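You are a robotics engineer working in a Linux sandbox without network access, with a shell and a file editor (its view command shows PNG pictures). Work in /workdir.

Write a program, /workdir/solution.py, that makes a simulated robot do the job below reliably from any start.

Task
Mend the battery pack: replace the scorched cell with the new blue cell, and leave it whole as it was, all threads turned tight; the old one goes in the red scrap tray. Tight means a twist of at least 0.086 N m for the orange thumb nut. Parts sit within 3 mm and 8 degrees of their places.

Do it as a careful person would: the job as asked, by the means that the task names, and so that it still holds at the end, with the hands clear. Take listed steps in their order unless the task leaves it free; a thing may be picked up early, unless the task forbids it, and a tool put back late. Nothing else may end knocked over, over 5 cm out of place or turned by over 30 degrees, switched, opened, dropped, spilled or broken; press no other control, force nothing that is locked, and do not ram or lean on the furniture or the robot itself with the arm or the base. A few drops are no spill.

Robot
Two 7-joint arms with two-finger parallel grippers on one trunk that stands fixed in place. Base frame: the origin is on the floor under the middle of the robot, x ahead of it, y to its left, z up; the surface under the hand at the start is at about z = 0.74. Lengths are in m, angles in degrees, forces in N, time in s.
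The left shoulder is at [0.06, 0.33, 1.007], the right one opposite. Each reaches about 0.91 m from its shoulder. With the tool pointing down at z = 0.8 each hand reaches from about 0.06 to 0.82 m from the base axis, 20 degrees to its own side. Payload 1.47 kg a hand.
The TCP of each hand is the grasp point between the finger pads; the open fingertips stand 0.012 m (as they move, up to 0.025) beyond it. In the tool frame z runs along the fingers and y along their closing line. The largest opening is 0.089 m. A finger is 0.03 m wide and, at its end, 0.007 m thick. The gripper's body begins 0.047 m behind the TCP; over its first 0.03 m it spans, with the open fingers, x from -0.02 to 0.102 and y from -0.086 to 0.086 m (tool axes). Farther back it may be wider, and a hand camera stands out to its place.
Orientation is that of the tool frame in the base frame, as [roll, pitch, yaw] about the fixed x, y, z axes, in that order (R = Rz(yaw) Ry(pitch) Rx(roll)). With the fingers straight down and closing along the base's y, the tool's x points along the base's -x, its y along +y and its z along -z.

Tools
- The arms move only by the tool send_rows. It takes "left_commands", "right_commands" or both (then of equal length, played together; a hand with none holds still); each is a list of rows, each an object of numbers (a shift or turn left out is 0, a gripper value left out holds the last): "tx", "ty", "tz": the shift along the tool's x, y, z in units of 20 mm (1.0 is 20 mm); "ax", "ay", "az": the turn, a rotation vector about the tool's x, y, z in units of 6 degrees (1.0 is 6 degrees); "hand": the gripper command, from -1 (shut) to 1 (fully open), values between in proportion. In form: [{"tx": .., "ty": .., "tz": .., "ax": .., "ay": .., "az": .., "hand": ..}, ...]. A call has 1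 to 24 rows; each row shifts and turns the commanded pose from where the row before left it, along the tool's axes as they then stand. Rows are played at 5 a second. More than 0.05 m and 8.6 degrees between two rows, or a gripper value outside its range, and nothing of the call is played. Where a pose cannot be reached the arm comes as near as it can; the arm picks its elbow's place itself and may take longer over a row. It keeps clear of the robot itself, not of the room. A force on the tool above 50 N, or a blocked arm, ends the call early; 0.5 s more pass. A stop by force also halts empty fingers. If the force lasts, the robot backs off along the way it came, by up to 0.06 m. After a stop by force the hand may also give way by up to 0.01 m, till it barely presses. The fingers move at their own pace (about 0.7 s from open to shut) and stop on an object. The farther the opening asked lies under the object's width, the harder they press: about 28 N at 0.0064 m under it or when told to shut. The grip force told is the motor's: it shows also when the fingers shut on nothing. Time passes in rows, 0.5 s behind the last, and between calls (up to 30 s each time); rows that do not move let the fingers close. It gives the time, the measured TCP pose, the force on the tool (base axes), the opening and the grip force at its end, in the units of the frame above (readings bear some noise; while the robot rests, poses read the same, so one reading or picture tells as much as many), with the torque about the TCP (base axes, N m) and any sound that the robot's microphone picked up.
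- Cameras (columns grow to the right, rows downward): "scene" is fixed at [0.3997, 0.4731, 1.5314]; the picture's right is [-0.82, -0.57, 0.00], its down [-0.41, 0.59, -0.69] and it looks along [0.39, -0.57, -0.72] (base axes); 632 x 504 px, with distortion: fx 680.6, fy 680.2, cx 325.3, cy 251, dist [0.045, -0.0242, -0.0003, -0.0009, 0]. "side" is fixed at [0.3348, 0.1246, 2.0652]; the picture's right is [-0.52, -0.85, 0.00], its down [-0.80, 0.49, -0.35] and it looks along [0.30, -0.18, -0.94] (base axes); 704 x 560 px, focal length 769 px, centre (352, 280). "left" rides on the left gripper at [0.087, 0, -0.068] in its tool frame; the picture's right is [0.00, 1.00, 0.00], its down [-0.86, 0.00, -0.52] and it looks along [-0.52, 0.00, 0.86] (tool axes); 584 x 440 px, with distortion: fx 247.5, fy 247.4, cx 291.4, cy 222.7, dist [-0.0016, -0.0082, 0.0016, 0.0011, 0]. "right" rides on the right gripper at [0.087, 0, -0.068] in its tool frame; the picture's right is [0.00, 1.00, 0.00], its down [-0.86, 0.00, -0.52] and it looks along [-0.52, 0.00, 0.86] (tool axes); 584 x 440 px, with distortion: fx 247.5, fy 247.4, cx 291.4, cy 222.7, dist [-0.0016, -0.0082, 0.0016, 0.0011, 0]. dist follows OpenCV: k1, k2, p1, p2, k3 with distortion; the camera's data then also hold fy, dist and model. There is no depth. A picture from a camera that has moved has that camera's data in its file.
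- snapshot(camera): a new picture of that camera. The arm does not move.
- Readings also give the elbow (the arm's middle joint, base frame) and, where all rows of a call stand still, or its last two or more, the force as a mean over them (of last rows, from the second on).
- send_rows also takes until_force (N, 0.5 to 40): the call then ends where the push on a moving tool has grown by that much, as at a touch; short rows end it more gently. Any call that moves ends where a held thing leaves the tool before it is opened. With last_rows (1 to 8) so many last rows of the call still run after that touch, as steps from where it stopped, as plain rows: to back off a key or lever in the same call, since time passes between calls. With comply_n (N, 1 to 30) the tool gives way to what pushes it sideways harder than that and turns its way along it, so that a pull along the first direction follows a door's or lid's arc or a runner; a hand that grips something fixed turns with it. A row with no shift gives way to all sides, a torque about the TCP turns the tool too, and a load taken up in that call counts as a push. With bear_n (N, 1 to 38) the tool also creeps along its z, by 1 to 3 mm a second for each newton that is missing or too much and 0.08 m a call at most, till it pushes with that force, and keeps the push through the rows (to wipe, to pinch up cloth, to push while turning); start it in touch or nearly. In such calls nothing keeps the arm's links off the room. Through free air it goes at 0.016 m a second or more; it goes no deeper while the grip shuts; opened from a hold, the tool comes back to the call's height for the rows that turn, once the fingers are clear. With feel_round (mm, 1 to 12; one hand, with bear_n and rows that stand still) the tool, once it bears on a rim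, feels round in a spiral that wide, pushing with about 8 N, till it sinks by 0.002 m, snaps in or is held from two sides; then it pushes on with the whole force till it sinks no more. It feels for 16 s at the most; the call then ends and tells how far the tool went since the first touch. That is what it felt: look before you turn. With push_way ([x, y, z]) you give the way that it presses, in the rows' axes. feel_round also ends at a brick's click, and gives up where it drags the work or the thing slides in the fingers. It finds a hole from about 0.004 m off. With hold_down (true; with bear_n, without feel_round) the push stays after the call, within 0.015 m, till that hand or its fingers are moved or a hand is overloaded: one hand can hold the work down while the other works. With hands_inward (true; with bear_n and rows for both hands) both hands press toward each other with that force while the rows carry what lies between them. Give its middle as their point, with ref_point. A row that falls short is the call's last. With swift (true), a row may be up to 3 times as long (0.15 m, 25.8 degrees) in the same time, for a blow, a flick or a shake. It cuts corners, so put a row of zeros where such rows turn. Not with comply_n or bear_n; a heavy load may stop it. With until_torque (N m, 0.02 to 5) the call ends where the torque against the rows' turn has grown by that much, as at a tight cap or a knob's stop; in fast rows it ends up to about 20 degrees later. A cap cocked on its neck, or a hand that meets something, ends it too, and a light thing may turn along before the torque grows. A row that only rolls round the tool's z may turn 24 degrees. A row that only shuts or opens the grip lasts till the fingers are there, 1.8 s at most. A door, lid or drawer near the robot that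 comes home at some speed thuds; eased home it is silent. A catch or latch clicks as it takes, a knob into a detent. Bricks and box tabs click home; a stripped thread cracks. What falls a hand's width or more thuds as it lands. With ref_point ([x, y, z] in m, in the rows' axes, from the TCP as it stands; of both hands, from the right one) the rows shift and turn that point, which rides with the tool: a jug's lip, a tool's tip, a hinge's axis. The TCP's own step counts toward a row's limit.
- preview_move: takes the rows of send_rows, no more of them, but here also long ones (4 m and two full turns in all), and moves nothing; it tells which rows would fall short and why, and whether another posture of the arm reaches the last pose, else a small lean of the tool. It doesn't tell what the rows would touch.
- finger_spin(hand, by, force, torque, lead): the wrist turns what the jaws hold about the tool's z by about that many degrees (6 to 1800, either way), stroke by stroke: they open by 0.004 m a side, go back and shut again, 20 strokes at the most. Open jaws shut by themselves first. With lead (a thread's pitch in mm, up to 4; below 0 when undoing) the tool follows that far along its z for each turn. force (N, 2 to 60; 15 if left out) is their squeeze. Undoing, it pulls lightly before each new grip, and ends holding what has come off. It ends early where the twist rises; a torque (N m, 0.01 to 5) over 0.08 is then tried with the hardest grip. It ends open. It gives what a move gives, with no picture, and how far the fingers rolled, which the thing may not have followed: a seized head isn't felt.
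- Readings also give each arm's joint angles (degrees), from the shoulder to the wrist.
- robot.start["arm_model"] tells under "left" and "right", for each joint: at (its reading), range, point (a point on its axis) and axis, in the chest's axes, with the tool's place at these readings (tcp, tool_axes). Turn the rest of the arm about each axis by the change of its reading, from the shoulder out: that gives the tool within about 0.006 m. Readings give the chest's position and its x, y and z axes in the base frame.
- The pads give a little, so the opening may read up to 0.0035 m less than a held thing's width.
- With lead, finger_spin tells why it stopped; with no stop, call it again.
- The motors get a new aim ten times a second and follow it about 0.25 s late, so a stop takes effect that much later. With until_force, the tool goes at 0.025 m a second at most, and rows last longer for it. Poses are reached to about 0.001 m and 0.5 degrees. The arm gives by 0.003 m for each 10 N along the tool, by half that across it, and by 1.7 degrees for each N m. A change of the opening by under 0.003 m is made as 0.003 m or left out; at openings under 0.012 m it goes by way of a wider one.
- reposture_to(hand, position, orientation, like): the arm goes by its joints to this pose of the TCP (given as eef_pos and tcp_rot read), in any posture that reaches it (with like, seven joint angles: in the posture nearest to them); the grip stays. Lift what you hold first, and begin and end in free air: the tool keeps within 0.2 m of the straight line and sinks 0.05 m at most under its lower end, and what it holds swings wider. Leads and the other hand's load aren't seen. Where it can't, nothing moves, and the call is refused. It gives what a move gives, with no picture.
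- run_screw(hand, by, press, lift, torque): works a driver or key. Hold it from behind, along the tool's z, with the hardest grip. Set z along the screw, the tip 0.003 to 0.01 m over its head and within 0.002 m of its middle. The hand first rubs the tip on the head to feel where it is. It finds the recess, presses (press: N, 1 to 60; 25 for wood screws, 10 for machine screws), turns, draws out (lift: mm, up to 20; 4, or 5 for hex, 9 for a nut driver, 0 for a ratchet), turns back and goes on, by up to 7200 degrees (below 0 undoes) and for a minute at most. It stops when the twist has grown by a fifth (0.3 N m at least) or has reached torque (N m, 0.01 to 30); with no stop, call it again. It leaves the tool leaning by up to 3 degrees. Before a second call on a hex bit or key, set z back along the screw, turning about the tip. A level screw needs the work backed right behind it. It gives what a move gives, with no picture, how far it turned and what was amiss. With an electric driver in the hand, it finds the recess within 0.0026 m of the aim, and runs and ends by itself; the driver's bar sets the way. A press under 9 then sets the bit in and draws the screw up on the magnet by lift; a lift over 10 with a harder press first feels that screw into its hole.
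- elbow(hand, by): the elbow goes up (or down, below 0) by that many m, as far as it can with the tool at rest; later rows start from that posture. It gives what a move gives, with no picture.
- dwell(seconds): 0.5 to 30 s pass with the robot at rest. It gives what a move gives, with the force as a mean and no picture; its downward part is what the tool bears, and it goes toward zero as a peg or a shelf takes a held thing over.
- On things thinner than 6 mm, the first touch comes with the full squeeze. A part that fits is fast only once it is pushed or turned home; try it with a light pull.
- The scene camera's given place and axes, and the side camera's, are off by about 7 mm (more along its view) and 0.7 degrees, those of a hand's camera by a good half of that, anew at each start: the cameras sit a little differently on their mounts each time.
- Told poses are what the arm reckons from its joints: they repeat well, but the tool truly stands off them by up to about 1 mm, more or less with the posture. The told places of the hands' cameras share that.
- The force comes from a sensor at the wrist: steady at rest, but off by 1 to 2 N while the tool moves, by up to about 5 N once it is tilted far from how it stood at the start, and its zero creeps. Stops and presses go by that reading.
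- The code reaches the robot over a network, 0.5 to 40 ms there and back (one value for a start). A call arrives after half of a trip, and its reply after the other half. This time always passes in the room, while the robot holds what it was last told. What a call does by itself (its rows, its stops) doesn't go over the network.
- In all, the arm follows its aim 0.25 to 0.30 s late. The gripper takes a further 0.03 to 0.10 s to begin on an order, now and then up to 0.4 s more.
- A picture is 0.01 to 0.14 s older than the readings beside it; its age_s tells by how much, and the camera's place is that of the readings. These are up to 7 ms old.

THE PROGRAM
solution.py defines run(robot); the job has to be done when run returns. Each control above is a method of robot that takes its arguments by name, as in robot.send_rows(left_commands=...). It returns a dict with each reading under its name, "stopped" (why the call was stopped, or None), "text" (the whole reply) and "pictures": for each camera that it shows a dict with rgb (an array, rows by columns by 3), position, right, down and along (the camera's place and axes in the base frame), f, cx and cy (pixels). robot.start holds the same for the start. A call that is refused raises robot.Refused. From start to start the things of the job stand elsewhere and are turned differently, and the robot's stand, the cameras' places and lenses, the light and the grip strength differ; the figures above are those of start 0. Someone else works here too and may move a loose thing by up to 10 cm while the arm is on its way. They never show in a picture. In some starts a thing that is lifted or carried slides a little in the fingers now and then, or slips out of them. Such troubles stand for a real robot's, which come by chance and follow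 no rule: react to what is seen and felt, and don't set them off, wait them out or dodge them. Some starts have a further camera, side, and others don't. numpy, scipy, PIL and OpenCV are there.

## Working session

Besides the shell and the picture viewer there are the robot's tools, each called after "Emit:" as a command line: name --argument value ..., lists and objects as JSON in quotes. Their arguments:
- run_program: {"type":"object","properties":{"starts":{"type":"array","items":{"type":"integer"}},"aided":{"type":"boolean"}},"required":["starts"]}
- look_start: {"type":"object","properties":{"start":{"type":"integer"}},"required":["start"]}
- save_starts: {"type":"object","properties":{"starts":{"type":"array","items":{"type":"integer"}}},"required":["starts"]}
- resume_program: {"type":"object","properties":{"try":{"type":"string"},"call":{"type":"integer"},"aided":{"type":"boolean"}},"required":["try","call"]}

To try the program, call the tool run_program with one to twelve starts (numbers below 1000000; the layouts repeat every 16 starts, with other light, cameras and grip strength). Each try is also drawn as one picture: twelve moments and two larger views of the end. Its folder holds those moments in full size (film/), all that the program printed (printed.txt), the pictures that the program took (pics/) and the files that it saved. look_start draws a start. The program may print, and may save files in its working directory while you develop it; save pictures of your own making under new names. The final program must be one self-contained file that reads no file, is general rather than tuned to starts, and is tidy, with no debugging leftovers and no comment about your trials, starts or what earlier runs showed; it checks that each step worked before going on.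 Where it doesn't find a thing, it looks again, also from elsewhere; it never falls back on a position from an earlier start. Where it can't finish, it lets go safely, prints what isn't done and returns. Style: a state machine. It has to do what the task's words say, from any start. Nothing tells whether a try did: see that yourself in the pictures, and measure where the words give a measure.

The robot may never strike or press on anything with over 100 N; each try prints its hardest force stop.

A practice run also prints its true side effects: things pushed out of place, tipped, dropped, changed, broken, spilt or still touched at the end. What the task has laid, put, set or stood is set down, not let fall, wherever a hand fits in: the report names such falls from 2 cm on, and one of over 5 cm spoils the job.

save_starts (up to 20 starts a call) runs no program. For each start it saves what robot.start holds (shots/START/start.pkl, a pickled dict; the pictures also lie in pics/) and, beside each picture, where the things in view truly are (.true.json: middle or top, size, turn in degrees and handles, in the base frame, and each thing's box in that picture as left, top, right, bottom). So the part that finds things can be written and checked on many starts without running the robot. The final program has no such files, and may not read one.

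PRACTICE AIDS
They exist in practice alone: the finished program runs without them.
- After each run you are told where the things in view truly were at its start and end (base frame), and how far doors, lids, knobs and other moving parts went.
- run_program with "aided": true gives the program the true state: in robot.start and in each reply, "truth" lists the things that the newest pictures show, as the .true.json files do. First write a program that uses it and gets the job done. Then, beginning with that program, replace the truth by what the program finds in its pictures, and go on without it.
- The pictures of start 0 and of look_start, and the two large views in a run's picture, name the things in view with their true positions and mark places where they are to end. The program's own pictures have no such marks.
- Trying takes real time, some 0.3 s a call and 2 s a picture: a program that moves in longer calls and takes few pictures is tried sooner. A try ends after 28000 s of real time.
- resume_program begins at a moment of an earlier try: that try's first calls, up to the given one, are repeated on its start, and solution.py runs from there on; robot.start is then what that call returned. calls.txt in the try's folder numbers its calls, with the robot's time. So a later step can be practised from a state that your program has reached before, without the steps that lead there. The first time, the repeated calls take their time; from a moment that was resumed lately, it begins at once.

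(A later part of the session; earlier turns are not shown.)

```bash
cd /workdir && cat src/d_job.py
```

```text
# ------------------------------------------------------------------------------ workbench

class Bench:
    """What is known of the table and the things on it, and the looking that keeps it true."""

    def __init__(self, robot):
        self.arms = [Arm(robot, "left"), Arm(robot, "right")]
        self.active = None      # the arm at work; the other stands by
        self.holder, self.scrap = make_holder(), make_scrap_tray()
        self.cover, self.board = make_cover(), make_board()
        self.nuts = [make_nut(-STUD_X), make_nut(STUD_X)]
        self.new_cell, self.old_cell = make_new_cell(), make_old_cell()
        self.cells = [self.old_cell, self.new_cell]
        self.parts = [self.cover, self.board, *self.nuts, *self.cells]
        self.grid = map_grid(WORK_AREA)
        self.room = np.zeros(self.grid.shape[:2])       # the width of bare mat round each spot

    def use(self, arm):
        for other in self.arms:
            if other is not arm:
                other.stand_by()
        self.active = arm
        return arm

    def nearest_arm(self, pose):
        return min(self.arms,
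                   key=lambda arm: apart(pose, frame(arm.shoulder)) + 0.05 * arm.balks_near(pose))

    def parts_in(self, place):
        return [part for part in self.parts if part.place is place]

    def pose_of(self, thing):
        if thing.place is Place.PACK:
            return self.holder.pose @ thing.seat
        for arm in self.arms:
            if arm.held is thing:
                return arm.pose @ arm.grasp
        return thing.pose

    def lose(self, part, why):
        """Note that a part has to be searched for; returns the setback to raise."""
        part.pose, part.place = self.pose_of(part), Place.LOST
        return Setback(f"the {part.name} {why}")

    def load(self, pose, but=None):
        """Boxes round what the holder carries, were it at `pose`."""
        boxes = placed(pose, self.holder.boxes[1:])
        for part in self.parts_in(Place.PACK):
            if part is not but:
                boxes += placed(pose @ part.seat, part.boxes)
        return boxes

    def standing(self, but=None):
        """Boxes round every known thing on the table."""
        boxes = []
        if but is not self.holder and self.holder.pose is not None:
            boxes += placed(self.holder.pose, self.holder.boxes[:1])
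            boxes += self.load(self.holder.pose, but)
        for thing in (self.scrap, *self.parts):
            resting = thing.place in (Place.TABLE, Place.SCRAP, Place.ASKEW)
            if resting and thing is not but and thing.pose is not None:
                boxes += placed(thing.pose, thing.boxes)
        return boxes

    def obstacles(self, but=None):
        return np.vstack([box_points(box) for box in self.standing(but)])

    def in_hand(self, view):
        return [box for arm in self.arms if arm.held is not None and arm.mount is view.mount
                for box in placed(view.tool @ arm.grasp, arm.held.boxes)]

    def fit_standing(self, views, thing, start, reach=6.0):
        """Fit a thing that stands on the table or on a tray's floor."""
        others = self.standing(thing)

        def blockers(pose, view):
            return others + self.in_hand(view) + (self.load(pose) if thing is self.holder else [])

        def slack(height):
            return ON_TABLE + (0.0, 0.0, height, 0.0, 0.0, 0.0)

        if thing in (self.holder, self.scrap):
            trusted = any(arm.calibrated and arm.mount is views[0].mount for arm in self.arms)
            return fit(views, thing.pieces, at_height(start, TABLE),
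                       slack(0.0 if trusted else 0.005), blockers, reach)
        loose = fit(views, thing.pieces, start, slack(0.002), blockers, reach).pose
        floor = TABLE + (TRAY_FLOOR if loose[2, 3] > TABLE + TRAY_FLOOR / 2 else 0.0)
        return fit(views, thing.pieces, at_height(loose, floor), ON_TABLE, blockers, 4.0)

    def sightings(self, view, thing):
        """The poses at which one view shows an upright thing, nearest its last place first."""
        def starts():
            blockers = self.standing(thing) + self.in_hand(view)
            if thing.pose is None:
                yield from guesses(view, thing, WORK_AREA, blockers)
                return
            yield thing.pose
            area = [(max(low, middle - 0.15), min(high, middle + 0.15))
                    for middle, (low, high) in zip(thing.pose[:2, 3], WORK_AREA)]
            nearby = guesses(view, thing, area, blockers)
            for pose in sorted(nearby, key=lambda pose: apart(pose, thing.pose)):
                yield pose if pose[:2, 0] @ thing.pose[:2, 0] >= 0 else pose @ turn("z", 180.0)

        support, visible = thing.clarity
        for start in starts():
            result = self.fit_standing([view], thing, start, reach=10.0)
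            expected = thing.pose is not None and apart(result.pose, thing.pose) < 0.005
            if (result.holds(support, 0.6 * visible if expected else visible)
                    and self.details_show(view, thing, result.pose)):
                yield result.pose

    def details_show(self, view, thing, pose):
        """Whether the details show that tell a thing from a likeness with much its outline."""
        if thing in self.nuts:      # upright, it turns up its dark bore
            bore, face = (view.values(view.image[..., 0], transform(pose, ring))
                          for ring in (NUT_BORE, NUT_FACE))
            return bore.mean() < 0.85 * np.median(face)
        if thing is self.holder and thing.pose is None:     # on its picture, no nuts stand out
            faces = [transform(pose @ nut.seat, NUT_FACE) for nut in self.nuts]
            shares = [view.values(view.masks["orange"], face).mean()
                      for face in faces if view.sees(face).all()]
            return min(shares, default=0.0) > 0.5
        return True

    def spot(self, view, thing):
        """Look for an upright thing in one view and note where it is; returns whether it shows."""
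        pose = next(self.sightings(view, thing), None)
        if pose is not None:
            thing.pose = pose
        return pose is not None

    def spot_in(self, views, thing):
        """Likewise, but a new place counts only once a second view bears it out, which it
        doesn't for a picture of the thing on a leaflet."""
        earlier = [] if thing.pose is None else [thing.pose]
        for view in views:
            fresh = []
            for pose in self.sightings(view, thing):
                if any(apart(pose, other) < 0.015 for other in earlier):
                    thing.pose = pose
                    return True
                fresh.append(pose)
            earlier += fresh
        return False

    def seated_at(self, views, part):
        """Where a part is that sits on or a little over its seat in the pack, or None."""
        seat = self.holder.pose @ part.seat
        if part in self.cells:      # its neighbours leave little but its cap in view
            cap, colour = transform(seat, CELL_CAP), "brown" if part is self.old_cell else "white"
            shares = [view.values(view.patches[colour], cap).mean()
                      for view in views if view.sees(cap).all()]
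            return seat if shares and np.mean(shares) > 0.7 else None
        others = [box for other in self.parts_in(Place.PACK)
                  if other.seat[2, 3] + other.height > part.seat[2, 3] + part.height
                  for box in placed(self.pose_of(other), other.boxes)]
        slack = np.array([0.002, 0.002, 0.005, 0.01, 0.01, 0.01])
        starts = [raised(seat, rise) for rise in (0.0, 0.005, 0.015, 0.03)]
        results = [fit(views, part.pieces, start, slack, lambda pose, view: others, 5.0)
                   for start in starts]
        result = max(results, key=lambda result: result.support)
        return result.pose if result.holds(support=0.4 if part in self.nuts else 0.5) else None

    def stations(self, arm):
        """Poses from which an arm's camera takes in its side of the table."""
        spots = ((0.40, 0.18, -160.0), (0.58, 0.14, -160.0),
                 (0.56, 0.30, -110.0), (0.50, 0.10, 100.0))
        return [arm.drawn_in(hand_pose((x, y * arm.sign, 1.04), heading * arm.sign))
                for x, y, heading in spots]

    def look_from(self, arm, pose):
        self.use(arm).travel(arm.drawn_in(pose))
        if arm.held is None and arm.opening < MAX_OPENING - 0.003:
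            arm.fingers(MAX_OPENING)
        return arm.look()

    def search(self, thing):
        """Look for an upright thing from above its last place, then all over the table."""
        arms = [arm for arm in self.arms if arm.held is not None] or self.arms
        plan = [(arm, pose) for arm in arms for pose in self.stations(arm)]
        if thing.pose is not None:
            arm = arms[0] if len(arms) == 1 else self.nearest_arm(thing.pose)
            plan[:0] = [(arm, hand_pose((*thing.pose[:2, 3], SEARCH_HEIGHT), heading * arm.sign))
                        for heading in (-160.0, -70.0, 100.0)]
        if not self.spot_in((self.look_from(arm, pose) for arm, pose in plan), thing):
            raise Setback(f"the {thing.name} can't be found")

    def calibrate(self, arm):
        """Find how the camera sits on the hand from views all round the closed pack."""
        if self.holder.pose is None:
            self.search(self.holder)
        start = at_height(self.holder.pose, TABLE)
        headings = np.linspace(-158.0, 134.0, 7) * arm.sign
        heights = (0.97, 0.91, 0.94, 0.91, 0.94, 0.91, 0.93)
        poses = [hand_pose((*start[:2, 3], height), heading) @ frame((0.015, 0.0, 0.0))
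                 for heading, height in zip(headings, heights)]
        views = [self.look_from(arm, pose) for pose in poses]
        pieces = self.holder.pieces + [Piece(transform(nut.seat, nut.body), "orange")
                                       for nut in self.nuts]
        for reach in (16.0, 4.0):
            result = fit(views, pieces, start, ON_TABLE,
                         lambda pose, view: placed(pose @ self.cover.seat, self.cover.boxes),
                         reach, calibrate=True)
            start = result.pose
            for view in views:
                view.mount = result.mount
        if not result.holds():
            self.holder.pose = None
            raise Setback("the views of the pack don't agree")
        self.holder.pose, arm.mount, arm.calibrated = result.pose, result.mount, True
        return views

    def mat_evidence(self, view):
        return evidence(view, np.where(view.masks["mat"], 1.0, -1.0), self.grid, TABLE,
                        self.standing() + self.in_hand(view))

    def chart_room(self, bare):
        padded = np.pad(bare, 1).astype(np.uint8)
        self.room = cv2.distanceTransform(padded, cv2.DIST_L2, 3)[1:-1, 1:-1] * MAP_STEP

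    def room_at(self, points):
        """The least width of bare mat round some points."""
        cells = np.round((points[:, :2] - self.grid[0, 0]) / MAP_STEP).astype(int)
        cells = np.clip(cells, 0, np.array(self.room.shape) - 1)
        return self.room[cells[:, 0], cells[:, 1]].min(initial=1.0)

    def check_grasp(self, arm, view):
        """Measure how the held thing sits in the fingers now; it may have slid down or pitched."""
        thing, (shift, pitch) = arm.held, arm.held.play
        between_pads = transform(view.tool, (0.0, 0.0, PAD_MIDDLE))
        pads = frame(between_pads) @ turn("z", arm.heading(view.tool))
        expected = view.tool @ arm.grasp
        slack = np.array([shift, 0.0005, 0.004, 0.005, pitch, 0.005]) + 2e-5

        def attempt(slide, lean):
            start = nudged(expected, np.array([0.0, 0.0, -slide, 0.0, lean, 0.0]), pads)
            return fit([view], thing.pieces, start, slack, reach=7.0, pivot=pads)

        def merit(result):
            return result.support - 8.0 * np.linalg.norm((result.pose - expected)[:3, 3])

        result = attempt(0.0, 0.0)
        if not result.holds(support=0.75):
            slides = np.arange(max(-0.016, -thing.height / 4), min(thing.height, 0.03), 0.004)
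            tries = [attempt(*way) for way in product(slides, {-2 * pitch, 0.0, 2 * pitch})]
            result = max([result, *tries], key=merit)
        if result.holds(support=0.45):
            arm.grasp = inverse(view.tool) @ result.pose


class Finder:
    """Finds a part that got away, however it has landed."""

    def __init__(self, bench):
        self.bench = bench

    def look_round(self, point, height):
        arm = self.bench.nearest_arm(frame(point))
        x, y = max(point[0], 0.36), np.clip(point[1], 0.17 - SIDE_LIMIT, SIDE_LIMIT - 0.17)
        headings = (np.array([-150.0, -60.0, 30.0, 120.0]) + RANDOM.uniform(-10.0, 10.0)) * arm.sign
        if abs(arm.heading(arm.pose) - headings[-1]) < abs(arm.heading(arm.pose) - headings[0]):
            headings = headings[::-1]
        self.bench.use(arm).rise_to(height)
        poses = [hand_pose((x, y, height), heading) @ frame((0.05, 0, 0)) for heading in headings]
        return [self.bench.look_from(arm, pose) for pose in poses]

    def supported(self, part, pose, slack=0.005):
        """Whether a pose has the part resting on the table or on a known thing."""
        height = part.bottom_at(pose) - TABLE
        if height < TRAY_FLOOR + slack:
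            return height > -2 * slack
        return gap_between(placed(pose, part.boxes), self.bench.standing(part)) < 0.008

    def candidates(self, views, part, radius):
        """Rough poses that fit the views, the likeliest first."""
        matcher = Silhouettes(views, part, self.bench.standing(part))
        seeds = matcher.seeds(part.pose[:3, 3], radius, count=4)
        poses = [pose for pose in map(matcher.best_pose, seeds)
                 if matcher.agreement(pose) > 0.2 and self.supported(part, pose, 0.014)]
        return sorted(poses, key=lambda pose: 0.5 * apart(pose, part.pose) - matcher.agreement(pose)
                      + 0.6 * max(0.0, matcher.agreement(pose, scale=1.5)))[:2]

    def rough_poses(self, part):
        bench = self.bench
        views = self.look_round(transform(part.pose, part.middle), SEARCH_HEIGHT)
        if apart(part.pose, bench.holder.pose) < 0.2:
            bench.spot_in(views, bench.holder)
            seated = None if part.seat is None else bench.seated_at(views, part)
            if seated is not None:
                yield seated
        yield from self.candidates(views, part, radius=0.25)
        views += [bench.look_from(arm, pose) for arm in bench.arms for pose in bench.stations(arm)]
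        yield from self.candidates(views, part, radius=1.0)

    def right_way_round(self, matcher, pose, part):
        """Of the poses with about the same silhouette, the one that the part is really in.
        Where its two ends look alike, it is taken to point much as it did before."""
        def flipped(pose, axis):
< truncated lines 300-540 >
...)
            return None
        if apart(target.pose, before) > 0.02:
            return None
        arm.travel(arm.drawn_in(tool_for()))
        views.append(arm.look())
        result = bench.fit_standing(views, target, target.pose)
        if not result.holds(support=target.clarity[0] - 0.15):
            return None
        target.pose = result.pose
        return views[1]

    def view_pack(self, arm):
        """Look at the pack from where the hand is and from beside it; returns the two views."""
        bench = self.bench
        for _ in range(3):
            before, views = bench.holder.pose, [arm.look()]
            arm.travel(self.pack_vantage(arm, arm.pose))
            views.append(arm.look())
            if not bench.spot(views[1], bench.holder):
                bench.search(bench.holder)
            if apart(bench.holder.pose, before) < 0.005:
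                break
        return views

    def rise_over_seat(self, views, part):
        """How far over its seat a part is seen to sit; it counts as lost if it isn't there."""
        pose = self.bench.seated_at(views, part)
        seat = self.bench.pose_of(part)
        if pose is None or apart(pose, seat) > 0.003:
            raise self.bench.lose(part, "doesn't show in its place")
        return pose[2, 3] - seat[2, 3]

    def over(self, tool, thing, gap=0.015):
        """A tool pose drawn back until the fingertips clear a thing, or the pack's studs."""
        top = thing.top_at(self.bench.pose_of(thing))
        if thing.place is Place.PACK:
            top = TABLE + STUD_TOP + 0.005
        lowest = transform(tool, corners(hand_boxes(0.018)))[:, 2].min()
        return drawn_back(tool, top + gap - lowest)

    def descend(self, arm, tool, thing):
        """Lower the open fingers round a thing; returns whether they got there."""
        arm.move(self.over(tool, thing, gap=0.007))
        arm.feel(tool, force=4.0)
        if arm.pose[2, 3] - tool[2, 3] > 0.002:
            arm.move(self.over(tool, thing), step=0.01)
            return False
        return True

    def reach_for(self, thing, onward=lambda arm, grasp: 0.0):
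        """Bring a hand's open fingers round an upright thing; returns the arm."""
        bench = self.bench
        target = bench.holder if thing.place is Place.PACK else thing
        for _ in range(4):
            arm, grip = self.choose_grip(thing, onward)
            may_lean = thing.fallen and thing.place is Place.PACK
            bench.use(arm).fingers(0.07 if may_lean else thing.opening)
            if (self.close_in(arm, target, lambda: self.over(bench.pose_of(thing) @ grip, thing))
                    and self.descend(arm, bench.pose_of(thing) @ grip, thing)):
                return arm
        raise bench.lose(thing, "can't be got between the fingers")

    def grip(self, arm, thing, span=None):
        """Shut the fingers on a thing and check that it is between them."""
        opening = arm.opening
        arm.fingers(0.0)
        arm.span = arm.opening
        if abs(arm.span - (span or thing.width)) > 0.004:
            arm.fingers(opening)
            raise self.bench.lose(thing, "isn't between the fingers")

    def hold(self, arm, thing, top=UP):
        """Note that the gripped thing goes with the hand, centred and squared by the fingers."""
        pose = self.bench.pose_of(thing)
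        if thing.place is not Place.ASKEW:
            flipped = not thing.round and pose[:2, 0] @ arm.pose[:2, 0] < 0
            pose = frame(pose[:3, 3]) @ turn("z", arm.heading(arm.pose) + 180.0 * flipped)
        arm.grasp = inverse(arm.pose) @ pose
        arm.grasp[1, 3] -= transform(arm.grasp, thing.middle)[1]
        arm.held, arm.top, thing.place, thing.fallen = thing, top, Place.HAND, False

    def lift(self, arm, *waypoints):
        """Lift the thing just gripped without forcing it; if it sticks, put it back."""
        thing, start = arm.held, arm.pose
        for goal in waypoints:
            if all(arm.feel(goal, force=6.0) for _ in range(3)):
                arm.feel(start, force=3.0)
                self.let_go(arm, Place.LOST)
                raise Setback(f"the {thing.name} doesn't come free")

    def take(self, thing, onward=lambda arm, grasp: 0.0):
        """Pick an upright thing up from the table or out of the pack; returns the arm."""
        in_pack = thing.place is Place.PACK
        arm = self.reach_for(thing, onward)
        self.grip(arm, thing)
        self.hold(arm, thing)
        self.lift(arm, raised(arm.pose, STUD_TOP + 0.006 - thing.seat[2, 3] if in_pack else 0.02))
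        if in_pack:
            self.bench.check_grasp(arm, arm.look())
        return arm

    def arm_for(self, tool, opening, obstacles, room=0.002):
        """The arm that best gets its open fingers to a pose that may slant, or None."""
        arms = [arm for arm in self.bench.arms
                if arm.reaches(tool) and arm.reaches(at_height(tool, SEARCH_HEIGHT), 1.0)]
        if arms and off_the_walls(tool) and all(
                clearance(drawn_back(tool, rise), opening, obstacles) > room
                for rise in (0.0, 0.02, 0.04, 0.07)):
            return min(arms, key=lambda arm: arm.stretch(tool) + arm.balks_near(tool))
        return None

    def choose_righting_grip(self, thing):
        """The arm, the cheapest grip that it gets to and the opening to go there with, or None.
        A grip like one tried before costs more."""
        def cost(grip):
            return grip.cost + 0.4 * sum(
                apart(grip.tool, tool) < 0.015 and angle_between(grip.tool, tool) < 20.0
                for tool in self.tried)

        obstacles = self.bench.obstacles(thing)
        grips = sorted(righting_grips(thing, thing.pose), key=cost)
        for (play, room), grip in product(((0.012, 0.002), (0.005, 0.0003)), grips):
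            opening = min(grip.span + play, MAX_OPENING)
            arm = self.arm_for(grip.tool, opening, obstacles, room)
            if arm is not None:
                self.tried.append(grip.tool)
                return arm, grip, opening
        return None

    def take_askew(self, thing, arm, grip, opening):
        """Pick a thing up as it lies, level it and lift it clear; returns the arm."""
        bench, pose = self.bench, thing.pose
        hover = self.over(grip.tool, thing)
        bench.use(arm).rise_to(SEARCH_HEIGHT)
        arm.travel(arm.drawn_in(at_height(hover, SEARCH_HEIGHT)))
        arm.fingers(opening)
        if arm.feel(hover, force=5.0, step=0.008):
            arm.rise_to(SEARCH_HEIGHT)
            raise Setback(f"something is in the way of the {thing.name}")
        if Silhouettes([arm.look()], thing, bench.standing(thing)).agreement(pose) < -0.1:
            raise bench.lose(thing, "has moved")
        if not self.descend(arm, grip.tool, thing):
            raise bench.lose(thing, "can't be got between the fingers")
        self.grip(arm, thing, grip.span)
        self.hold(arm, thing, grip.top)
        level = pose if thing.round else levelled(thing, pose)
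        sinking = (transform(pose, thing.points) - transform(level, thing.points))[:, 2].max()
        level = raised(level, sinking + 0.003)
        rise = 0.02
        if apart(pose, bench.holder.pose) < 0.09:
            rise = max(rise, TABLE + STUD_TOP + 0.006 - thing.bottom_at(level))
        tool = level @ inverse(pose) @ arm.pose
        self.lift(arm, tool, raised(tool, rise))
        return arm

    def lower(self, arm, tool, beyond=0.006, step=0.003):
        """Lower the hand until what it holds is borne; returns how far above `tool` that is."""
        for _ in range(3):
            before = arm.pose[2, 3]
            touched = arm.feel(raised(tool, -beyond), 3.0, step)
            gap = arm.pose[2, 3] - tool[2, 3]
            if not touched or gap < 0.002 or before - arm.pose[2, 3] < 0.001:
                break
        return gap

    def let_go(self, arm, place):
        """Open the fingers and lift them clear."""
        thing = arm.held
        thing.pose, thing.place, arm.held = arm.pose @ arm.grasp, place, None
        arm.fingers(min(arm.span + thing.opening - thing.width, MAX_OPENING))
        arm.move(arm.drawn_in(self.over(arm.pose, thing)), step=0.012)

    def set_down(self, arm, pose, place):
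        """Set the held thing down at a pose and see that it stays there."""
        bench, thing, upright = self.bench, arm.held, arm.top[2] > 0.5
        arm.travel(arm.drawn_in(raised(pose @ inverse(arm.grasp), 0.03)))
        bench.check_grasp(arm, arm.look())
        tool = pose @ inverse(arm.grasp)
        arm.move(raised(tool, 0.014), step=0.01)
        self.lower(arm, tool, beyond=0.012, step=0.0015)
        self.let_go(arm, place)
        thing.pose = pose
        if not upright or not bench.spot(arm.look(), thing):
            thing.place = Place.LOST

    def parking_spot(self, arm, arms):
        """A bare spot near the pack for the held thing, where all the arms given get at it and,
        if it isn't upright yet, where there is room to turn it further."""
        bench, thing = self.bench, arm.held
        obstacles = bench.obstacles(thing)
        hemmed = [placed(part.pose, part.boxes)[0] for part in bench.parts_in(Place.ASKEW)]
        hand = np.vstack([box_points(box, (0.02, 0.02, 0.02)) for box in hand_boxes(arm.span)])
        resting = raised(stance(thing, arm.grasp, arm.top), TABLE)
        turns = turns_left(thing, arm.top)
        grips = sorted(righting_grips(thing, resting), key=lambda grip: grip.cost) if turns else []
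        grips = [grip for grip in grips if turns_left(thing, grip.top) < turns][:45:3]

        def suits(spot, margin):
            pose, above = spot @ resting, spot @ hand_pose((TABLE + 0.05) * UP, 0.0)
            tool, box = pose @ inverse(arm.grasp), placed(pose, thing.boxes)[0]
            low = transform(tool, hand)
            return (arm.reaches(tool, 0.60) and not arm.balks_near(tool)
                    and all(each.reaches(above, 0.60) for each in arms)
                    and bench.room_at(box_points(box)) > 0.03 * margin
                    and bench.room_at(low[low[:, 2] < TABLE + 0.025]) > 0.0
                    and box_distance(box, obstacles).min() > 0.05 * margin
                    and gap_between([box], hemmed) > 0.10 * margin
                    and clearance(tool, arm.span + 0.02, obstacles) > 0.015 * margin
                    and off_the_walls(tool)
                    and (not grips or margin < 0.5
                         or any(self.arm_for(spot @ grip.tool, grip.span + 0.02, obstacles)
                                for grip in grips)))

        wish = bench.holder.pose[:2, 3] + (-0.15, 0.10 * arm.sign)
        places = bench.grid[::8, ::8][bench.room[::8, ::8] > 0.01]
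        places = places[places[:, 0] > 0.32]
        places = places[np.argsort(np.linalg.norm((places - wish) * (1.8, 1.0), axis=1))]
        headings = (-150.0, -90.0, 90.0, -30.0) if thing.round else (-90.0, 90.0, -155.0, -30.0)
        more_headings = (*headings, -120.0, -60.0, 60.0, 120.0)
        for margin, choices in ((1.0, product(places[:400], headings)),
                                (0.5, product(places, more_headings)),
                                (0.25, product(places, more_headings))):
            for (x, y), heading in choices:
                spot = frame((x, y, 0.0)) @ turn("z", heading * arm.sign)
                if suits(spot, margin):
                    return spot @ resting
        raise Setback(f"there is no room on the table for the {thing.name}")

    def park(self, arm, arms=None):
        """Set the held thing down on a bare spot of the table."""
        bench, thing = self.bench, arm.held
        for _ in range(3):
            pose = self.parking_spot(arm, arms or [arm])
            tool = pose @ inverse(arm.grasp)
            arm.travel(at_height(tool, arm.carry_height(tool)))
            view = arm.look()
            bench.check_grasp(arm, view)
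            taken = morphed(bench.mat_evidence(view) < -0.5, cv2.MORPH_ERODE, 5)
            near = np.linalg.norm(bench.grid - pose[:2, 3], axis=-1) < 0.11
            bench.chart_room((bench.room > 0.0) & ~(near & taken))
            if bench.room_at(transform(pose, box_points(thing.boxes[0]))) > 0.012:
                break
        self.set_down(arm, pose, Place.TABLE)

    def take_to(self, thing, onward):
        """Get a thing into a hand that reaches its goal, by way of the table if need be."""
        arm = self.take(thing, onward)
        if onward(arm, arm.grasp) > FULL_STRETCH:
            self.park(arm, self.bench.arms)
            if thing.place is not Place.TABLE:
                raise Setback(f"the {thing.name} didn't stay where it was put")
            arm = self.take(thing, onward)
        return arm

    def seat_pose(self, arm, thing, grasp, lift=0.0):
        """The tool pose that brings a thing, held as `grasp`, to its seat in the pack."""
        seat = raised(self.bench.holder.pose @ thing.seat, lift)
        if thing in self.bench.nuts:
            poses = [frame(seat[:3, 3]) @ turn("z", -150.0 * arm.sign) @ stance(thing, grasp)]
        elif thing.round:
            poses = [seat @ turn("z", side) @ stance(thing, grasp) for side in (0.0, 180.0)]
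        else:
            poses = [seat]
        return min((pose @ inverse(grasp) for pose in poses),
                   key=lambda tool: round(arm.stretch(tool), 3) + 10 * (not arm.reaches(tool, 1.0))
                   + 1e-6 * arm.sign * arm.heading(tool))

    def install(self, thing, mouth, lift=0.0):
        """Fetch a thing and lower it onto its seat; `mouth` is the height, over that, at which it
        meets its guide. Returns the arm, still holding it."""
        bench, clear = self.bench, STUD_TOP + 0.006 - thing.seat[2, 3] - lift

        def onward(arm, grasp):
            tool = self.seat_pose(arm, thing, grasp)
            return arm.stretch(tool) if arm.reaches(tool, 1.0) else 1.0

        def tool_at(height, shift=(0.0, 0.0)):
            return frame((*shift, 0.0)) @ self.seat_pose(arm, thing, arm.grasp, lift + height)

        arm = self.take_to(thing, onward)
        for shift in 0.001 * np.array([(0, 0), (0, 0), (1, 0), (-1, 0), (0, 1), (0, -1)]):
            view = self.close_in(arm, bench.holder, lambda: tool_at(clear))
            if view is None:
                continue
            bench.check_grasp(arm, view)
            arm.move(tool_at(clear, shift))
            if clear - mouth > 0.012:
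                arm.feel(tool_at(mouth + 0.005, shift), force=3.0)
            gap = self.lower(arm, tool_at(0.0, shift))
            if 0.0025 < gap < mouth + 0.003:
                arm.play([PAUSE] * 15, bear_n=4.0, comply_n=1.0)
                gap = self.lower(arm, at_height(arm.pose, tool_at(0.0)[2, 3]))
            if gap <= 0.0025:
                return arm
            arm.feel(raised(arm.pose, clear - gap), force=8.0)
        raise Setback(f"the {thing.name} doesn't go onto its seat")
```

```bash
cd /workdir && sed -n 296,545p src/d_job.py
```

```text
    def right_way_round(self, matcher, pose, part):
        """Of the poses with about the same silhouette, the one that the part is really in.
        Where its two ends look alike, it is taken to point much as it did before."""
        def flipped(pose, axis):
            return pose @ frame(part.middle) @ turn(axis, 180.0) @ frame(-part.middle)

        middle = transform(pose, [part.middle])
        below = middle - np.outer(np.arange(0.0, 0.02, 0.004), UP)
        tops = [corners([box])[:, 2].max() for box in matcher.known
                if box.colour is not None and box_distance(box, below).min() == 0.0]
        floor = max([top for top in tops if top < middle[0, 2]], default=TABLE + TRAY_FLOOR / 2)

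        def merit(way):
            if part.marks is not None:
                return matcher.marks_show(way)
            return matcher.agreement(way) - 30.0 * abs(part.bottom_at(way) - floor)

        best = max(pose, flipped(pose, "x"), key=merit)
        return best if best[:3, 0] @ part.pose[:3, 0] >= 0.0 else flipped(best, "z")

    def measure(self, views, part, rough):
        """The part's exact pose, from close views round a rough one, or None."""
        known = self.bench.standing(part)
        matcher = Silhouettes(views, part, known)

        def fitted(start, slack=ANYHOW, reach=6.0):
            result = fit(views, outlines(part, start), start, slack, lambda pose, view: known,
                         reach, pivot=frame(transform(start, part.middle)))
            return result._replace(support=result.support * (matcher.agreement(result.pose) > 0.3))

        best = fitted(rough)
        for reach in (6.0, 12.0, 20.0):
            if best.holds(support=0.65):
                break
            loose = matcher.best_pose(transform(rough, part.middle))
            loose = self.right_way_round(matcher, loose, part)
            best = max(best, fitted(loose, reach=reach), fitted(levelled(part, loose), reach=reach),
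                       key=lambda result: result.support)
            if matcher.agreement(loose) < 0.3:
                break
        if not best.holds(support=0.45):
            blurred = part.round and matcher.agreement(loose) > 0.6 and self.supported(part, loose)
            return loose if blurred else None
        level = levelled(part, best.pose)
        gap = part.bottom_at(level) - TABLE
        in_tray = gap > TRAY_FLOOR / 2 and not self.bench.room_at(transform(level, [part.middle]))
        flat = fitted(raised(level, TRAY_FLOOR * in_tray - gap), ON_TABLE)
        if gap < 2 * TRAY_FLOOR and flat.support > best.support - 0.1:
            best = flat
        if not self.supported(part, best.pose):
            return None
        return self.right_way_round(matcher, best.pose, part)

    def place_of(self, part, pose):
        bench, tilt = self.bench, tilt_of(pose)
        upright = np.radians(tilt) * max(part.length, part.height) < 0.005
        if part.seat is not None:
            seat = bench.holder.pose @ part.seat
            square = part.round or abs(pose[:3, 1] @ seat[:3, 0]) < 0.03
            rise = pose[2, 3] - seat[2, 3] - (THREAD_LENGTH if part in bench.nuts else 0.0)
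            if upright and square and apart(pose, seat) < 0.003 and rise < 0.003:
                return Place.PACK
            if part in bench.cells and apart(pose, seat) < 0.008 and tilt < 20.0 and rise < 0.018:
                part.fallen = True      # it leans in its socket, and the usual grip squares it up
                return Place.PACK
        if part is bench.old_cell and not part.fallen:
            outline = transform(inverse(bench.scrap.pose) @ pose, part.points)[:, :2]
            if np.all(np.abs(outline) < (bench.scrap.length / 2, bench.scrap.width / 2)):
                return Place.SCRAP
        return Place.TABLE if upright and pose[2, 3] < TABLE + TRAY_FLOOR + 0.003 else Place.ASKEW

    def find(self, part):
        bench = self.bench
        for rough in self.rough_poses(part):
            height = max(0.91, part.top_at(rough) + 0.09)
            views, pose = self.look_round(transform(rough, part.middle), height), None
            if part in bench.cells and part.seat is not None:
                pose = bench.seated_at(views, part)
            if pose is None:
                pose = self.measure(views, part, rough)
            if pose is not None:
                part.pose, part.place = pose, self.place_of(part, pose)
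                if part.place is Place.TABLE:
                    part.pose = frame(pose[:3, 3]) @ turn("z", yaw_of(pose))
                return
        raise Setback(f"the {part.name} can't be found")


# -------------------------------------------------------------------------------- handling

# A tool pose at which the fingers span a thing, and the side to have on top afterwards.
Grip = namedtuple("Grip", "cost tool span top")


def drawn_back(tool, rise):
    """A tool pose lifted in the plane of the fingers, so that they slide past what they span."""
    way = UP - tool[2, 1] * tool[:3, 1]
    return frame(rise * way / way[2]) @ tool


def off_the_walls(tool):
    return np.abs(transform(tool, corners(hand_boxes(0.018)))[:, 1]).max() < SIDE_LIMIT


def stance(thing, grasp, top=UP):
    """A held thing's pose when it rests over the origin, `top` up, with the hand's heading 0."""
    across = (grasp[1, :3] @ top) * top - grasp[1, :3]
    across /= np.linalg.norm(across)
    axes = np.array([np.cross(across, top), across, top])
    return frame(-np.r_[(axes @ thing.middle)[:2], (thing.points @ top).min()], axes)


def turns_left(thing, top):
    """How many quarter turns in the fingers make a thing upright from having `top` up."""
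    if abs(top[2]) > 0.5:
        return 0 if top[2] > 0.0 else 2
    return 1 if thing.round or abs(top[0]) > 0.5 else 2


def closing_frames(thing, pose):
    """Turns of a thing's own frame that bring y across two of its opposite sides."""
    spins = [turn("x", angle) for angle in (0.0, 90.0, 180.0, 270.0)]
    if not thing.round:
        return spins
    level = turn("z", np.degrees(np.arctan2(pose[2, 1], pose[2, 0])))
    return [level @ spin for spin in spins + [turn("z", angle) for angle in range(15, 360, 15)]]


def righting_grips(thing, pose):
    """Grips on a thing as it lies, each with a side that pitching the hand can then bring on top.
    The cheap ones hold well, near its middle, and bring it nearest to upright."""
    core = box_points(thing.boxes[0], (0.008, 0.008, 0.005))
    if thing.round:     # the pads touch a rod only along a line
        core = np.outer(np.linspace(*np.unique(thing.body[:, 2]), 30), UP)
    middle = transform(pose, thing.middle)
    body, core = (transform(pose, points) - middle for points in (thing.points, core))
    radius = max(thing.length, thing.height) / 2 + 0.015
    pads = lattice(np.arange(-radius, radius, 0.002), [0.0], np.arange(-radius, radius, 0.002))
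    shifts = pads - PAD_MIDDLE * UP
    ranks = np.cumsum(np.arange(24))    # of the pad positions offered: the best, ever fewer others

    def awkward(pitch):
        return 0.15 * ((pitch - 15.0) / 60.0) ** 4 + 0.001 * abs(pitch)

    for spin, pitch in product(closing_frames(thing, pose), range(-30, 61, 15)):
        across = (pose @ spin)[:3, 1]
        span = np.ptp(body @ across)
        if abs(across[2]) > 0.6 or span > MAX_OPENING - 0.006:
            continue
        heading, roll = np.degrees([np.arctan2(across[0], -across[1]), -np.arcsin(across[2])])
        axes = hand_pose(middle, heading, pitch, roll)[:3, :3]
        hand = corners(hand_boxes(span)) @ axes.T
        profile = np.unique(np.round(core @ axes[:, ::2], 4), axis=0)
        x, z = profile.T[:, None] - shifts.T[::2, :, None]      # as each pad position has it
        inset = np.minimum(0.015 - np.abs(x), np.minimum(fingertip(span) - z, z + 0.010))
        hold = inset.clip(0.0, 0.004).sum(axis=1)
        hold /= hold.max()

        def overhang(up):
            return (body @ up).min() + 0.001 - (hand @ up).min() - shifts @ axes.T @ up

        costs = (0.5 * (1.0 - hold) + 2.0 * np.linalg.norm(pads, axis=1) + awkward(pitch)
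                 + 0.3 * abs(across[2]))
        costs[(hold < 0.1) | (z.min(axis=1) < -0.030) | (overhang(UP) > 0.0)] = np.inf
        for top in (sign * spin[:3, axis] for axis in (0, 2) for sign in (1.0, -1.0)):
            up, turns = pose[:3, :3] @ top, turns_left(thing, top)
            final_pitch = np.degrees(np.arctan2(up @ axes[:, 0], -up @ axes[:, 2]))
            if -33.0 < final_pitch < 65.0:
                gap = overhang(up).clip(0.0)    # left under the thing when the hand meets the table
                total = costs + turns + awkward(final_pitch) + 15.0 * gap
                total += RANDOM.uniform(0, 0.08, len(gap))
                total[gap > (0.008 if thing.round and turns else 0.0)] = np.inf
                ranked = np.argsort(total)[:np.isfinite(total).sum()]
                for i in ranked[ranks[ranks < len(ranked)]]:
                    yield Grip(total[i], frame(middle + axes @ shifts[i], axes), span, top)


class Handler:
    """Picking things up, setting them down and fitting them into the pack."""

    def __init__(self, bench):
        self.bench = bench
        self.tried = []     # the tool poses of grips tried on things that lay askew

    def grips(self, thing, pose, pitch):
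        """The tool poses that grip a thing standing at `pose`."""
        in_row = thing.place is Place.PACK and thing not in self.bench.nuts
        pads = (0.0, 0.0, thing.grip_height + 0.0003 * pitch - PAD_MIDDLE)
        return [pose @ hand_pose(pads, heading, pitch) @ frame((0.0, 0.0, -PAD_MIDDLE))
                for heading in range(0, 360, 15 if thing.round and not in_row else 180)]

    def choose_grip(self, thing, onward):
        """The arm and the grip, in the thing's frame, that suit both ends of its way best.

        `onward(arm, grasp)` tells the stretch needed where the thing is to go."""
        bench, pose = self.bench, self.bench.pose_of(thing)
        obstacles, choices = bench.obstacles(thing), []

        def cost(arm, tool, pitch, room):
            here, there = arm.stretch(tool), onward(arm, inverse(tool) @ pose)
            return (max(here, there, 0.56) + 10 * max(0.0, there - MAX_STRETCH) + 0.01 * here
                    + 0.002 * pitch + 4 * max(0.0, 0.02 - room) + 0.1 * arm.balks_near(tool)
                    + 0.00002 * abs(arm.sign * arm.heading(tool) + 120.0))

        for pitch in (0.0, 10.0, 20.0) if thing in bench.cells else (0.0,):
            for tool in self.grips(thing, pose, pitch):
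                in_pack = thing.place is Place.PACK
                room = 0.02 if in_pack else clearance(tool, thing.opening, obstacles)
                choices += [(cost(arm, tool, pitch, room), arm, inverse(pose) @ tool)
                            for arm in bench.arms
                            if room > 0.002 and arm.reaches(tool, FULL_STRETCH)]
        if not choices:
            thing.pose, thing.place = pose, Place.ASKEW
            raise Setback(f"the {thing.name} can't be gripped in the usual way where it stands")
        return min(choices, key=lambda choice: choice[0])[1:]

    def pack_vantage(self, arm, tool):
        """A pose beside the pack, near the tool pose given, with the plate in plain view."""
        pose = self.bench.holder.pose
        across = pose[:3, 1] * np.sign(pose[:3, 1] @ (arm.shoulder - pose[:3, 3]))
        aside = 0.075 if arm.held is None or arm.held.round else 0.14
        position = (*(pose[:3, 3] + aside * across)[:2], max(arm.carry_height(tool), 0.92))
        poses = [hand_pose(position, yaw_of(pose) + side) for side in (0.0, 180.0)]
        return arm.drawn_in(min(poses, key=lambda pose: abs(arm.heading(pose) - arm.heading(tool))
                                + 1000 * (not arm.reaches(pose, 1.0))))

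    def close_in(self, arm, target, tool_for):
        """Look at a standing thing from two sides, ending at the pose `tool_for()` over it.

        Returns the last view, or None if the thing wasn't where it was expected."""
        bench, before, tool = self.bench, target.pose, tool_for()
        if target is bench.holder:
            vantage = self.pack_vantage(arm, tool)
        else:
            heading = arm.heading(tool) - np.sign(arm.heading(tool)) * 70.0
            height = max(arm.carry_height(tool), tool[2, 3] + 0.04)
            vantage = arm.drawn_in(hand_pose((*tool[:2, 3], height), heading))
        arm.travel(vantage)
        views = [arm.look()]
        if arm.held is not None:
            bench.check_grasp(arm, views[0])
        if not bench.spot(views[0], target):
            if target in bench.parts:
                raise bench.lose(target, "isn't standing where it was")
            bench.search(target)
            return None
        if apart(target.pose, before) > 0.02:
            return None
        arm.travel(arm.drawn_in(tool_for()))
        views.append(arm.look())
```

```bash
cd /workdir && cat src/e_fsm.py
```

```text
# --------------------------------------------------------------------------- state machine

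class State(Enum):
    SURVEY = "finding the pack"
    CALIBRATE = "calibrating the hand cameras"
    UNDO_NUT = "taking the thumb nuts off"
    LIFT_COVER = "lifting the cover off"
    LIFT_BOARD = "lifting the contact board off"
    INSPECT_CELLS = "finding the scorched cell"
    SCRAP_CELL = "putting the scorched cell in the scrap tray"
    FIT_CELL = "fitting the new cell"
    FIT_BOARD = "refitting the contact board"
    FIT_COVER = "refitting the cover"
    FIT_NUT = "putting the thumb nuts back on"
    TIGHTEN_NUT = "tightening the thumb nuts"
    CHECK = "checking the mended pack"
    DONE = "done"
    # These come between the steps above whenever a part is astray.
    EMPTY_HAND = "setting a part down"
    FIND_PART = "looking for a part"
    RIGHT_PART = "standing a part up again"


class Job:
    """Each state has a method of its name; those of the job's steps return the next step."""

    VISITS_PER_STATE = 16
    STROKE = 240.0
    STROKES_PER_THREAD = THREAD_LENGTH / THREAD_PITCH * 360.0 / STROKE
    SNUG, FIRM, TIGHT = 0.045, 0.065, 0.095     # N m; 0.086 is asked for
    FIRM_STEPS = 14

    def __init__(self, robot):
        self.setbacks = (Setback, robot.Refused, ValueError, cv2.error)
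        self.bench = Bench(robot)
        self.handler, self.finder = Handler(self.bench), Finder(self.bench)
        self.views = {}
        self.tight = []

    def run(self):
        step, visits = State.SURVEY, Counter()
        while step is not State.DONE:
            state = self.interruption() or step
            visits[state, step] += 1
            if visits[state, step] > self.VISITS_PER_STATE:
                self.give_up(step)
                return
            try:
                step = getattr(self, state.name.lower())() or step
            except self.setbacks as setback:
                print(f"Setback while {state.value}: {setback}.")
        print("The pack is mended and the scorched cell is in the scrap tray.")

    def interruption(self):
        for place, state in ((Place.HAND, State.EMPTY_HAND), (Place.LOST, State.FIND_PART),
                             (Place.ASKEW, State.RIGHT_PART)):
            if self.bench.parts_in(place):
                return state
        return None

    def give_up(self, step):
        for arm in self.bench.arms:
            try:
                if arm.held is not None:
                    self.handler.park(arm)
                arm.stand_by()
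            except self.setbacks as setback:
                print(f"While letting go: {setback}.")
        states = list(State)
        left = states[states.index(step):states.index(State.DONE)]
        print("Not done: " + "; ".join(state.value for state in left) + ".")

    def empty_hand(self):
        self.handler.park(next(arm for arm in self.bench.arms if arm.held is not None))

    def find_part(self):
        self.finder.find(self.bench.parts_in(Place.LOST)[0])

    def right_part(self):
        handler, askew = self.handler, self.bench.parts_in(Place.ASKEW)
        for part in askew:
            approach = handler.choose_righting_grip(part)
            if approach is not None:
                handler.park(handler.take_askew(part, *approach))
                return
        part = askew[0]
        for other in self.bench.parts_in(Place.TABLE):
            gap = gap_between(placed(other.pose, other.boxes), placed(part.pose, part.boxes))
            if gap < other.height:
                handler.park(handler.take(other))
                break
        part.fallen = False
        raise self.bench.lose(part, "lies where no hand can get at it")

    def survey(self):
        bench = self.bench
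        for arm in bench.arms:
            self.views[arm] = [bench.look_from(arm, pose) for pose in bench.stations(arm)[:2]]
        views = [view for arm in bench.arms[::-1] for view in self.views[arm]]
        if not bench.spot_in(views, bench.holder):
            bench.search(bench.holder)
        return State.CALIBRATE

    def calibrate(self):
        bench, views = self.bench, []
        for arm in bench.arms[::-1]:
            if not arm.calibrated:
                self.views[arm] += bench.calibrate(arm)
        for arm in bench.arms:
            for view in self.views[arm]:
                view.mount = arm.mount
                views.append(view)
        bare = np.any([bench.mat_evidence(view) > 0.5 for view in views], axis=0)
        bench.chart_room(morphed(bare, cv2.MORPH_CLOSE, 3))
        for thing in (bench.new_cell, bench.scrap):
            if not bench.spot_in(views, thing):
                bench.search(thing)
        return State.UNDO_NUT

    def regrip(self, arm, nut, way):
        """Turn the open hand back to the start of a stroke and grip a nut on its axis; `way` is 1
        to do it up and -1 to undo it. Returns the twist that the sensor reads with no load."""
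        ends = np.array([-150.0, -150.0 + self.STROKE]) * arm.sign
        position = self.bench.pose_of(nut)[:3, 3] + (nut.grip_height + 0.7 * THREAD_LENGTH) * UP
        tool = hand_pose(position, way * max(way * ends))
        arm.fingers(nut.opening)
        back = arm.heading(arm.pose) - arm.heading(tool)
        if abs(back) > 8.0:
            arm.roll(back)
        arm.move(tool)
        idle = arm.twist_after(0.0)
        self.handler.grip(arm, nut)
        return idle

    def stroke(self, arm, nut, way):
        self.regrip(arm, nut, way)
        arm.roll(way * self.STROKE, feed=way * self.STROKE / 360.0 * THREAD_PITCH)

    def careful_stroke(self, arm, nut):
        """Do a nut up in small steps, until the pads have long crept round it under load but
        before the whole pack turns far. Returns the twist that the nut has then taken three
        times, or 0 if the stroke runs out first."""
        idle, twists, turned = self.regrip(arm, nut, 1), [0.0], 0.0
        while sum(twist > self.FIRM for twist in twists) < self.FIRM_STEPS:
            if turned >= self.STROKE - 10.0:
                return 0.0
            step = 3.0 if max(twists[-4:]) > self.SNUG else 10.0
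            twists.append(arm.twist_after(step) - idle)
            turned += step
        return sorted(twists)[-3]

    def leave_nut(self, arm, nut):
        """Lift the hand off a nut; returns how far over its seat the nut is seen to stand."""
        arm.fingers(nut.opening)
        arm.move(arm.drawn_in(raised(arm.pose, 0.03)), step=0.012)
        return self.handler.rise_over_seat(self.handler.view_pack(arm), nut)

    def undo_nut(self):
        bench, handler = self.bench, self.handler
        mounted = [nut for nut in bench.nuts if nut.place is Place.PACK]
        if not mounted:
            return State.LIFT_COVER
        nut = mounted[0]
        arm = handler.reach_for(nut)
        for strokes in range(1, 20):
            self.stroke(arm, nut, -1)
            if strokes > self.STROKES_PER_THREAD + 0.5:
                handler.hold(arm, nut)
                arm.grasp = inverse(hand_pose((nut.grip_height - 0.001) * UP, 0.0))
                if not arm.feel(raised(arm.pose, 0.016), force=3.5, step=0.002):
                    handler.park(arm)
                    return State.UNDO_NUT
                arm.held, nut.place = None, Place.PACK
        self.leave_nut(arm, nut)
        raise Setback("the thumb nut doesn't come off")

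    def lift_cover(self):
        if self.bench.cover.place is not Place.PACK:
            return State.LIFT_BOARD
        self.handler.park(self.handler.take(self.bench.cover))
        return State.LIFT_COVER

    def lift_board(self):
        if self.bench.board.place is not Place.PACK:
            return State.INSPECT_CELLS
        self.handler.park(self.handler.take(self.bench.board))
        return State.LIFT_BOARD

    def cell_tops(self):
        """The whiteness of each socket's cell top, seen from over the open pack."""
        bench = self.bench
        arm = bench.nearest_arm(bench.holder.pose)
        view = bench.look_from(arm, hand_pose((*bench.holder.pose[:2, 3], 0.92), -155.0 * arm.sign))
        if not bench.spot(view, bench.holder):
            bench.search(bench.holder)
            raise Setback("the pack has moved")
        caps = [transform(bench.holder.pose, CELL_CAP + (x, 0.0, PLATE_TOP)) for x in SOCKETS_X]
        if not view.sees(np.vstack(caps)).all():
            raise Setback("the cells aren't all in view")
        return np.array([np.median(view.values(view.image.min(axis=2), cap)) for cap in caps])

    def inspect_cells(self):
        bench, tops = self.bench, self.cell_tops()
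        darkest, next_darkest = np.sort(tops)[:2]
        if darkest > 0.65 * next_darkest:
            raise Setback("no cell stands out as scorched")
        socket = tops.argmin()
        bench.old_cell.seat = bench.new_cell.seat = frame((SOCKETS_X[socket], 0.0, PLATE_TOP))
        bench.old_cell.place = Place.PACK
        del bench.holder.boxes[1 + socket]
        return State.SCRAP_CELL

    def scrap_pose(self, arm, grasp):
        """The tool pose that stands the held cell in the scrap tray, if it can, in its middle."""
        choices, tool = [], stance(self.bench.old_cell, grasp) @ inverse(grasp)
        for x, y, heading in product((0, -0.03, 0.03), (0, -0.018, 0.018), range(-150, 135, 30)):
            foot = transform(self.bench.scrap.pose, (x, y, TRAY_FLOOR))
            spot = frame(foot) @ turn("z", heading * arm.sign)
            cost = max(arm.stretch(spot @ tool), 0.60) + 0.5 * np.hypot(x, y) + 1e-5 * heading
            choices.append((cost, spot @ tool))
        return min(choices, key=lambda choice: choice[0])[1]

    def scrap_cell(self):
        bench, handler, cell = self.bench, self.handler, self.bench.old_cell
        if cell.place is Place.SCRAP:
            return State.FIT_CELL
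        arm = handler.take_to(cell, lambda arm, grasp: arm.stretch(self.scrap_pose(arm, grasp)))
        for _ in range(4):
            if handler.close_in(arm, bench.scrap,
                                lambda: raised(self.scrap_pose(arm, arm.grasp), 0.06)):
                handler.set_down(arm, self.scrap_pose(arm, arm.grasp) @ arm.grasp, Place.SCRAP)
                return State.SCRAP_CELL
        raise Setback("the scrap tray can't be made out")

    def fit_cell(self):
        bench, handler, cell = self.bench, self.handler, self.bench.new_cell
        if not cell.fitted:
            handler.let_go(handler.install(cell, mouth=SOCKET_TOP - PLATE_TOP), Place.PACK)
        tops = self.cell_tops()
        if tops.min() < 0.65 * np.median(tops):
            raise bench.lose(cell, "doesn't show in its socket")
        return State.FIT_BOARD

    def refit(self, part, mouth):
        handler = self.handler
        if not part.fitted:
            arm = handler.install(part, mouth)
            handler.let_go(arm, Place.PACK)
            if handler.rise_over_seat(handler.view_pack(arm), part) > 0.002:
                handler.take(part)
                raise Setback(f"the {part.name} isn't down on its seat")

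    def fit_board(self):
        self.refit(self.bench.board, mouth=0.030)
        return State.FIT_COVER

    def fit_cover(self):
        self.refit(self.bench.cover, mouth=0.019)
        return State.FIT_NUT

    def fit_nut(self):
        loose = [nut for nut in self.bench.nuts[::-1] if not nut.fitted]
        if not loose:
            return State.TIGHTEN_NUT
        nut = loose[0]
        arm = self.handler.install(nut, mouth=0.010, lift=THREAD_LENGTH)
        arm.held, nut.place = None, Place.PACK
        for _ in range(int(self.STROKES_PER_THREAD) - 1):
            self.stroke(arm, nut, 1)
        if self.leave_nut(arm, nut) > 0.7 * THREAD_LENGTH:
            raise Setback("the thumb nut hasn't run down its thread")
        return State.FIT_NUT

    def tighten_nut(self):
        if not all(nut.fitted for nut in self.bench.nuts):
            return State.FIT_NUT
        loose = [nut for nut in self.bench.nuts if nut not in self.tight]
        if not loose:
            return State.CHECK
        nut = loose[0]
        arm = self.handler.reach_for(nut)
        for _ in range(12):
            twist = self.careful_stroke(arm, nut)
            if twist >= self.TIGHT:
                break
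        if self.leave_nut(arm, nut) > 0.003 or twist < self.TIGHT:
            raise Setback("the thumb nut doesn't come tight")
        print(f"A thumb nut is tight, at {twist:.2f} N m.")
        self.tight.append(nut)
        return State.TIGHTEN_NUT

    def check(self):
        """Look the finished work over; whatever is amiss goes back to its step."""
        bench, handler = self.bench, self.handler
        if bench.old_cell.place is not Place.SCRAP:
            self.scrap_cell()
            return State.CHECK
        bench.search(bench.scrap)
        view = bench.active.look()
        if Silhouettes([view], bench.old_cell, []).agreement(bench.old_cell.pose) < 0.0:
            raise bench.lose(bench.old_cell, "doesn't show in the scrap tray")
        bench.search(bench.holder)
        if handler.rise_over_seat(handler.view_pack(bench.active), bench.cover) > 0.003:
            self.tight.clear()
            return State.TIGHTEN_NUT
        for arm in bench.arms:
            arm.stand_by()
        return State.DONE


def run(robot):
    Job(robot).run()
```

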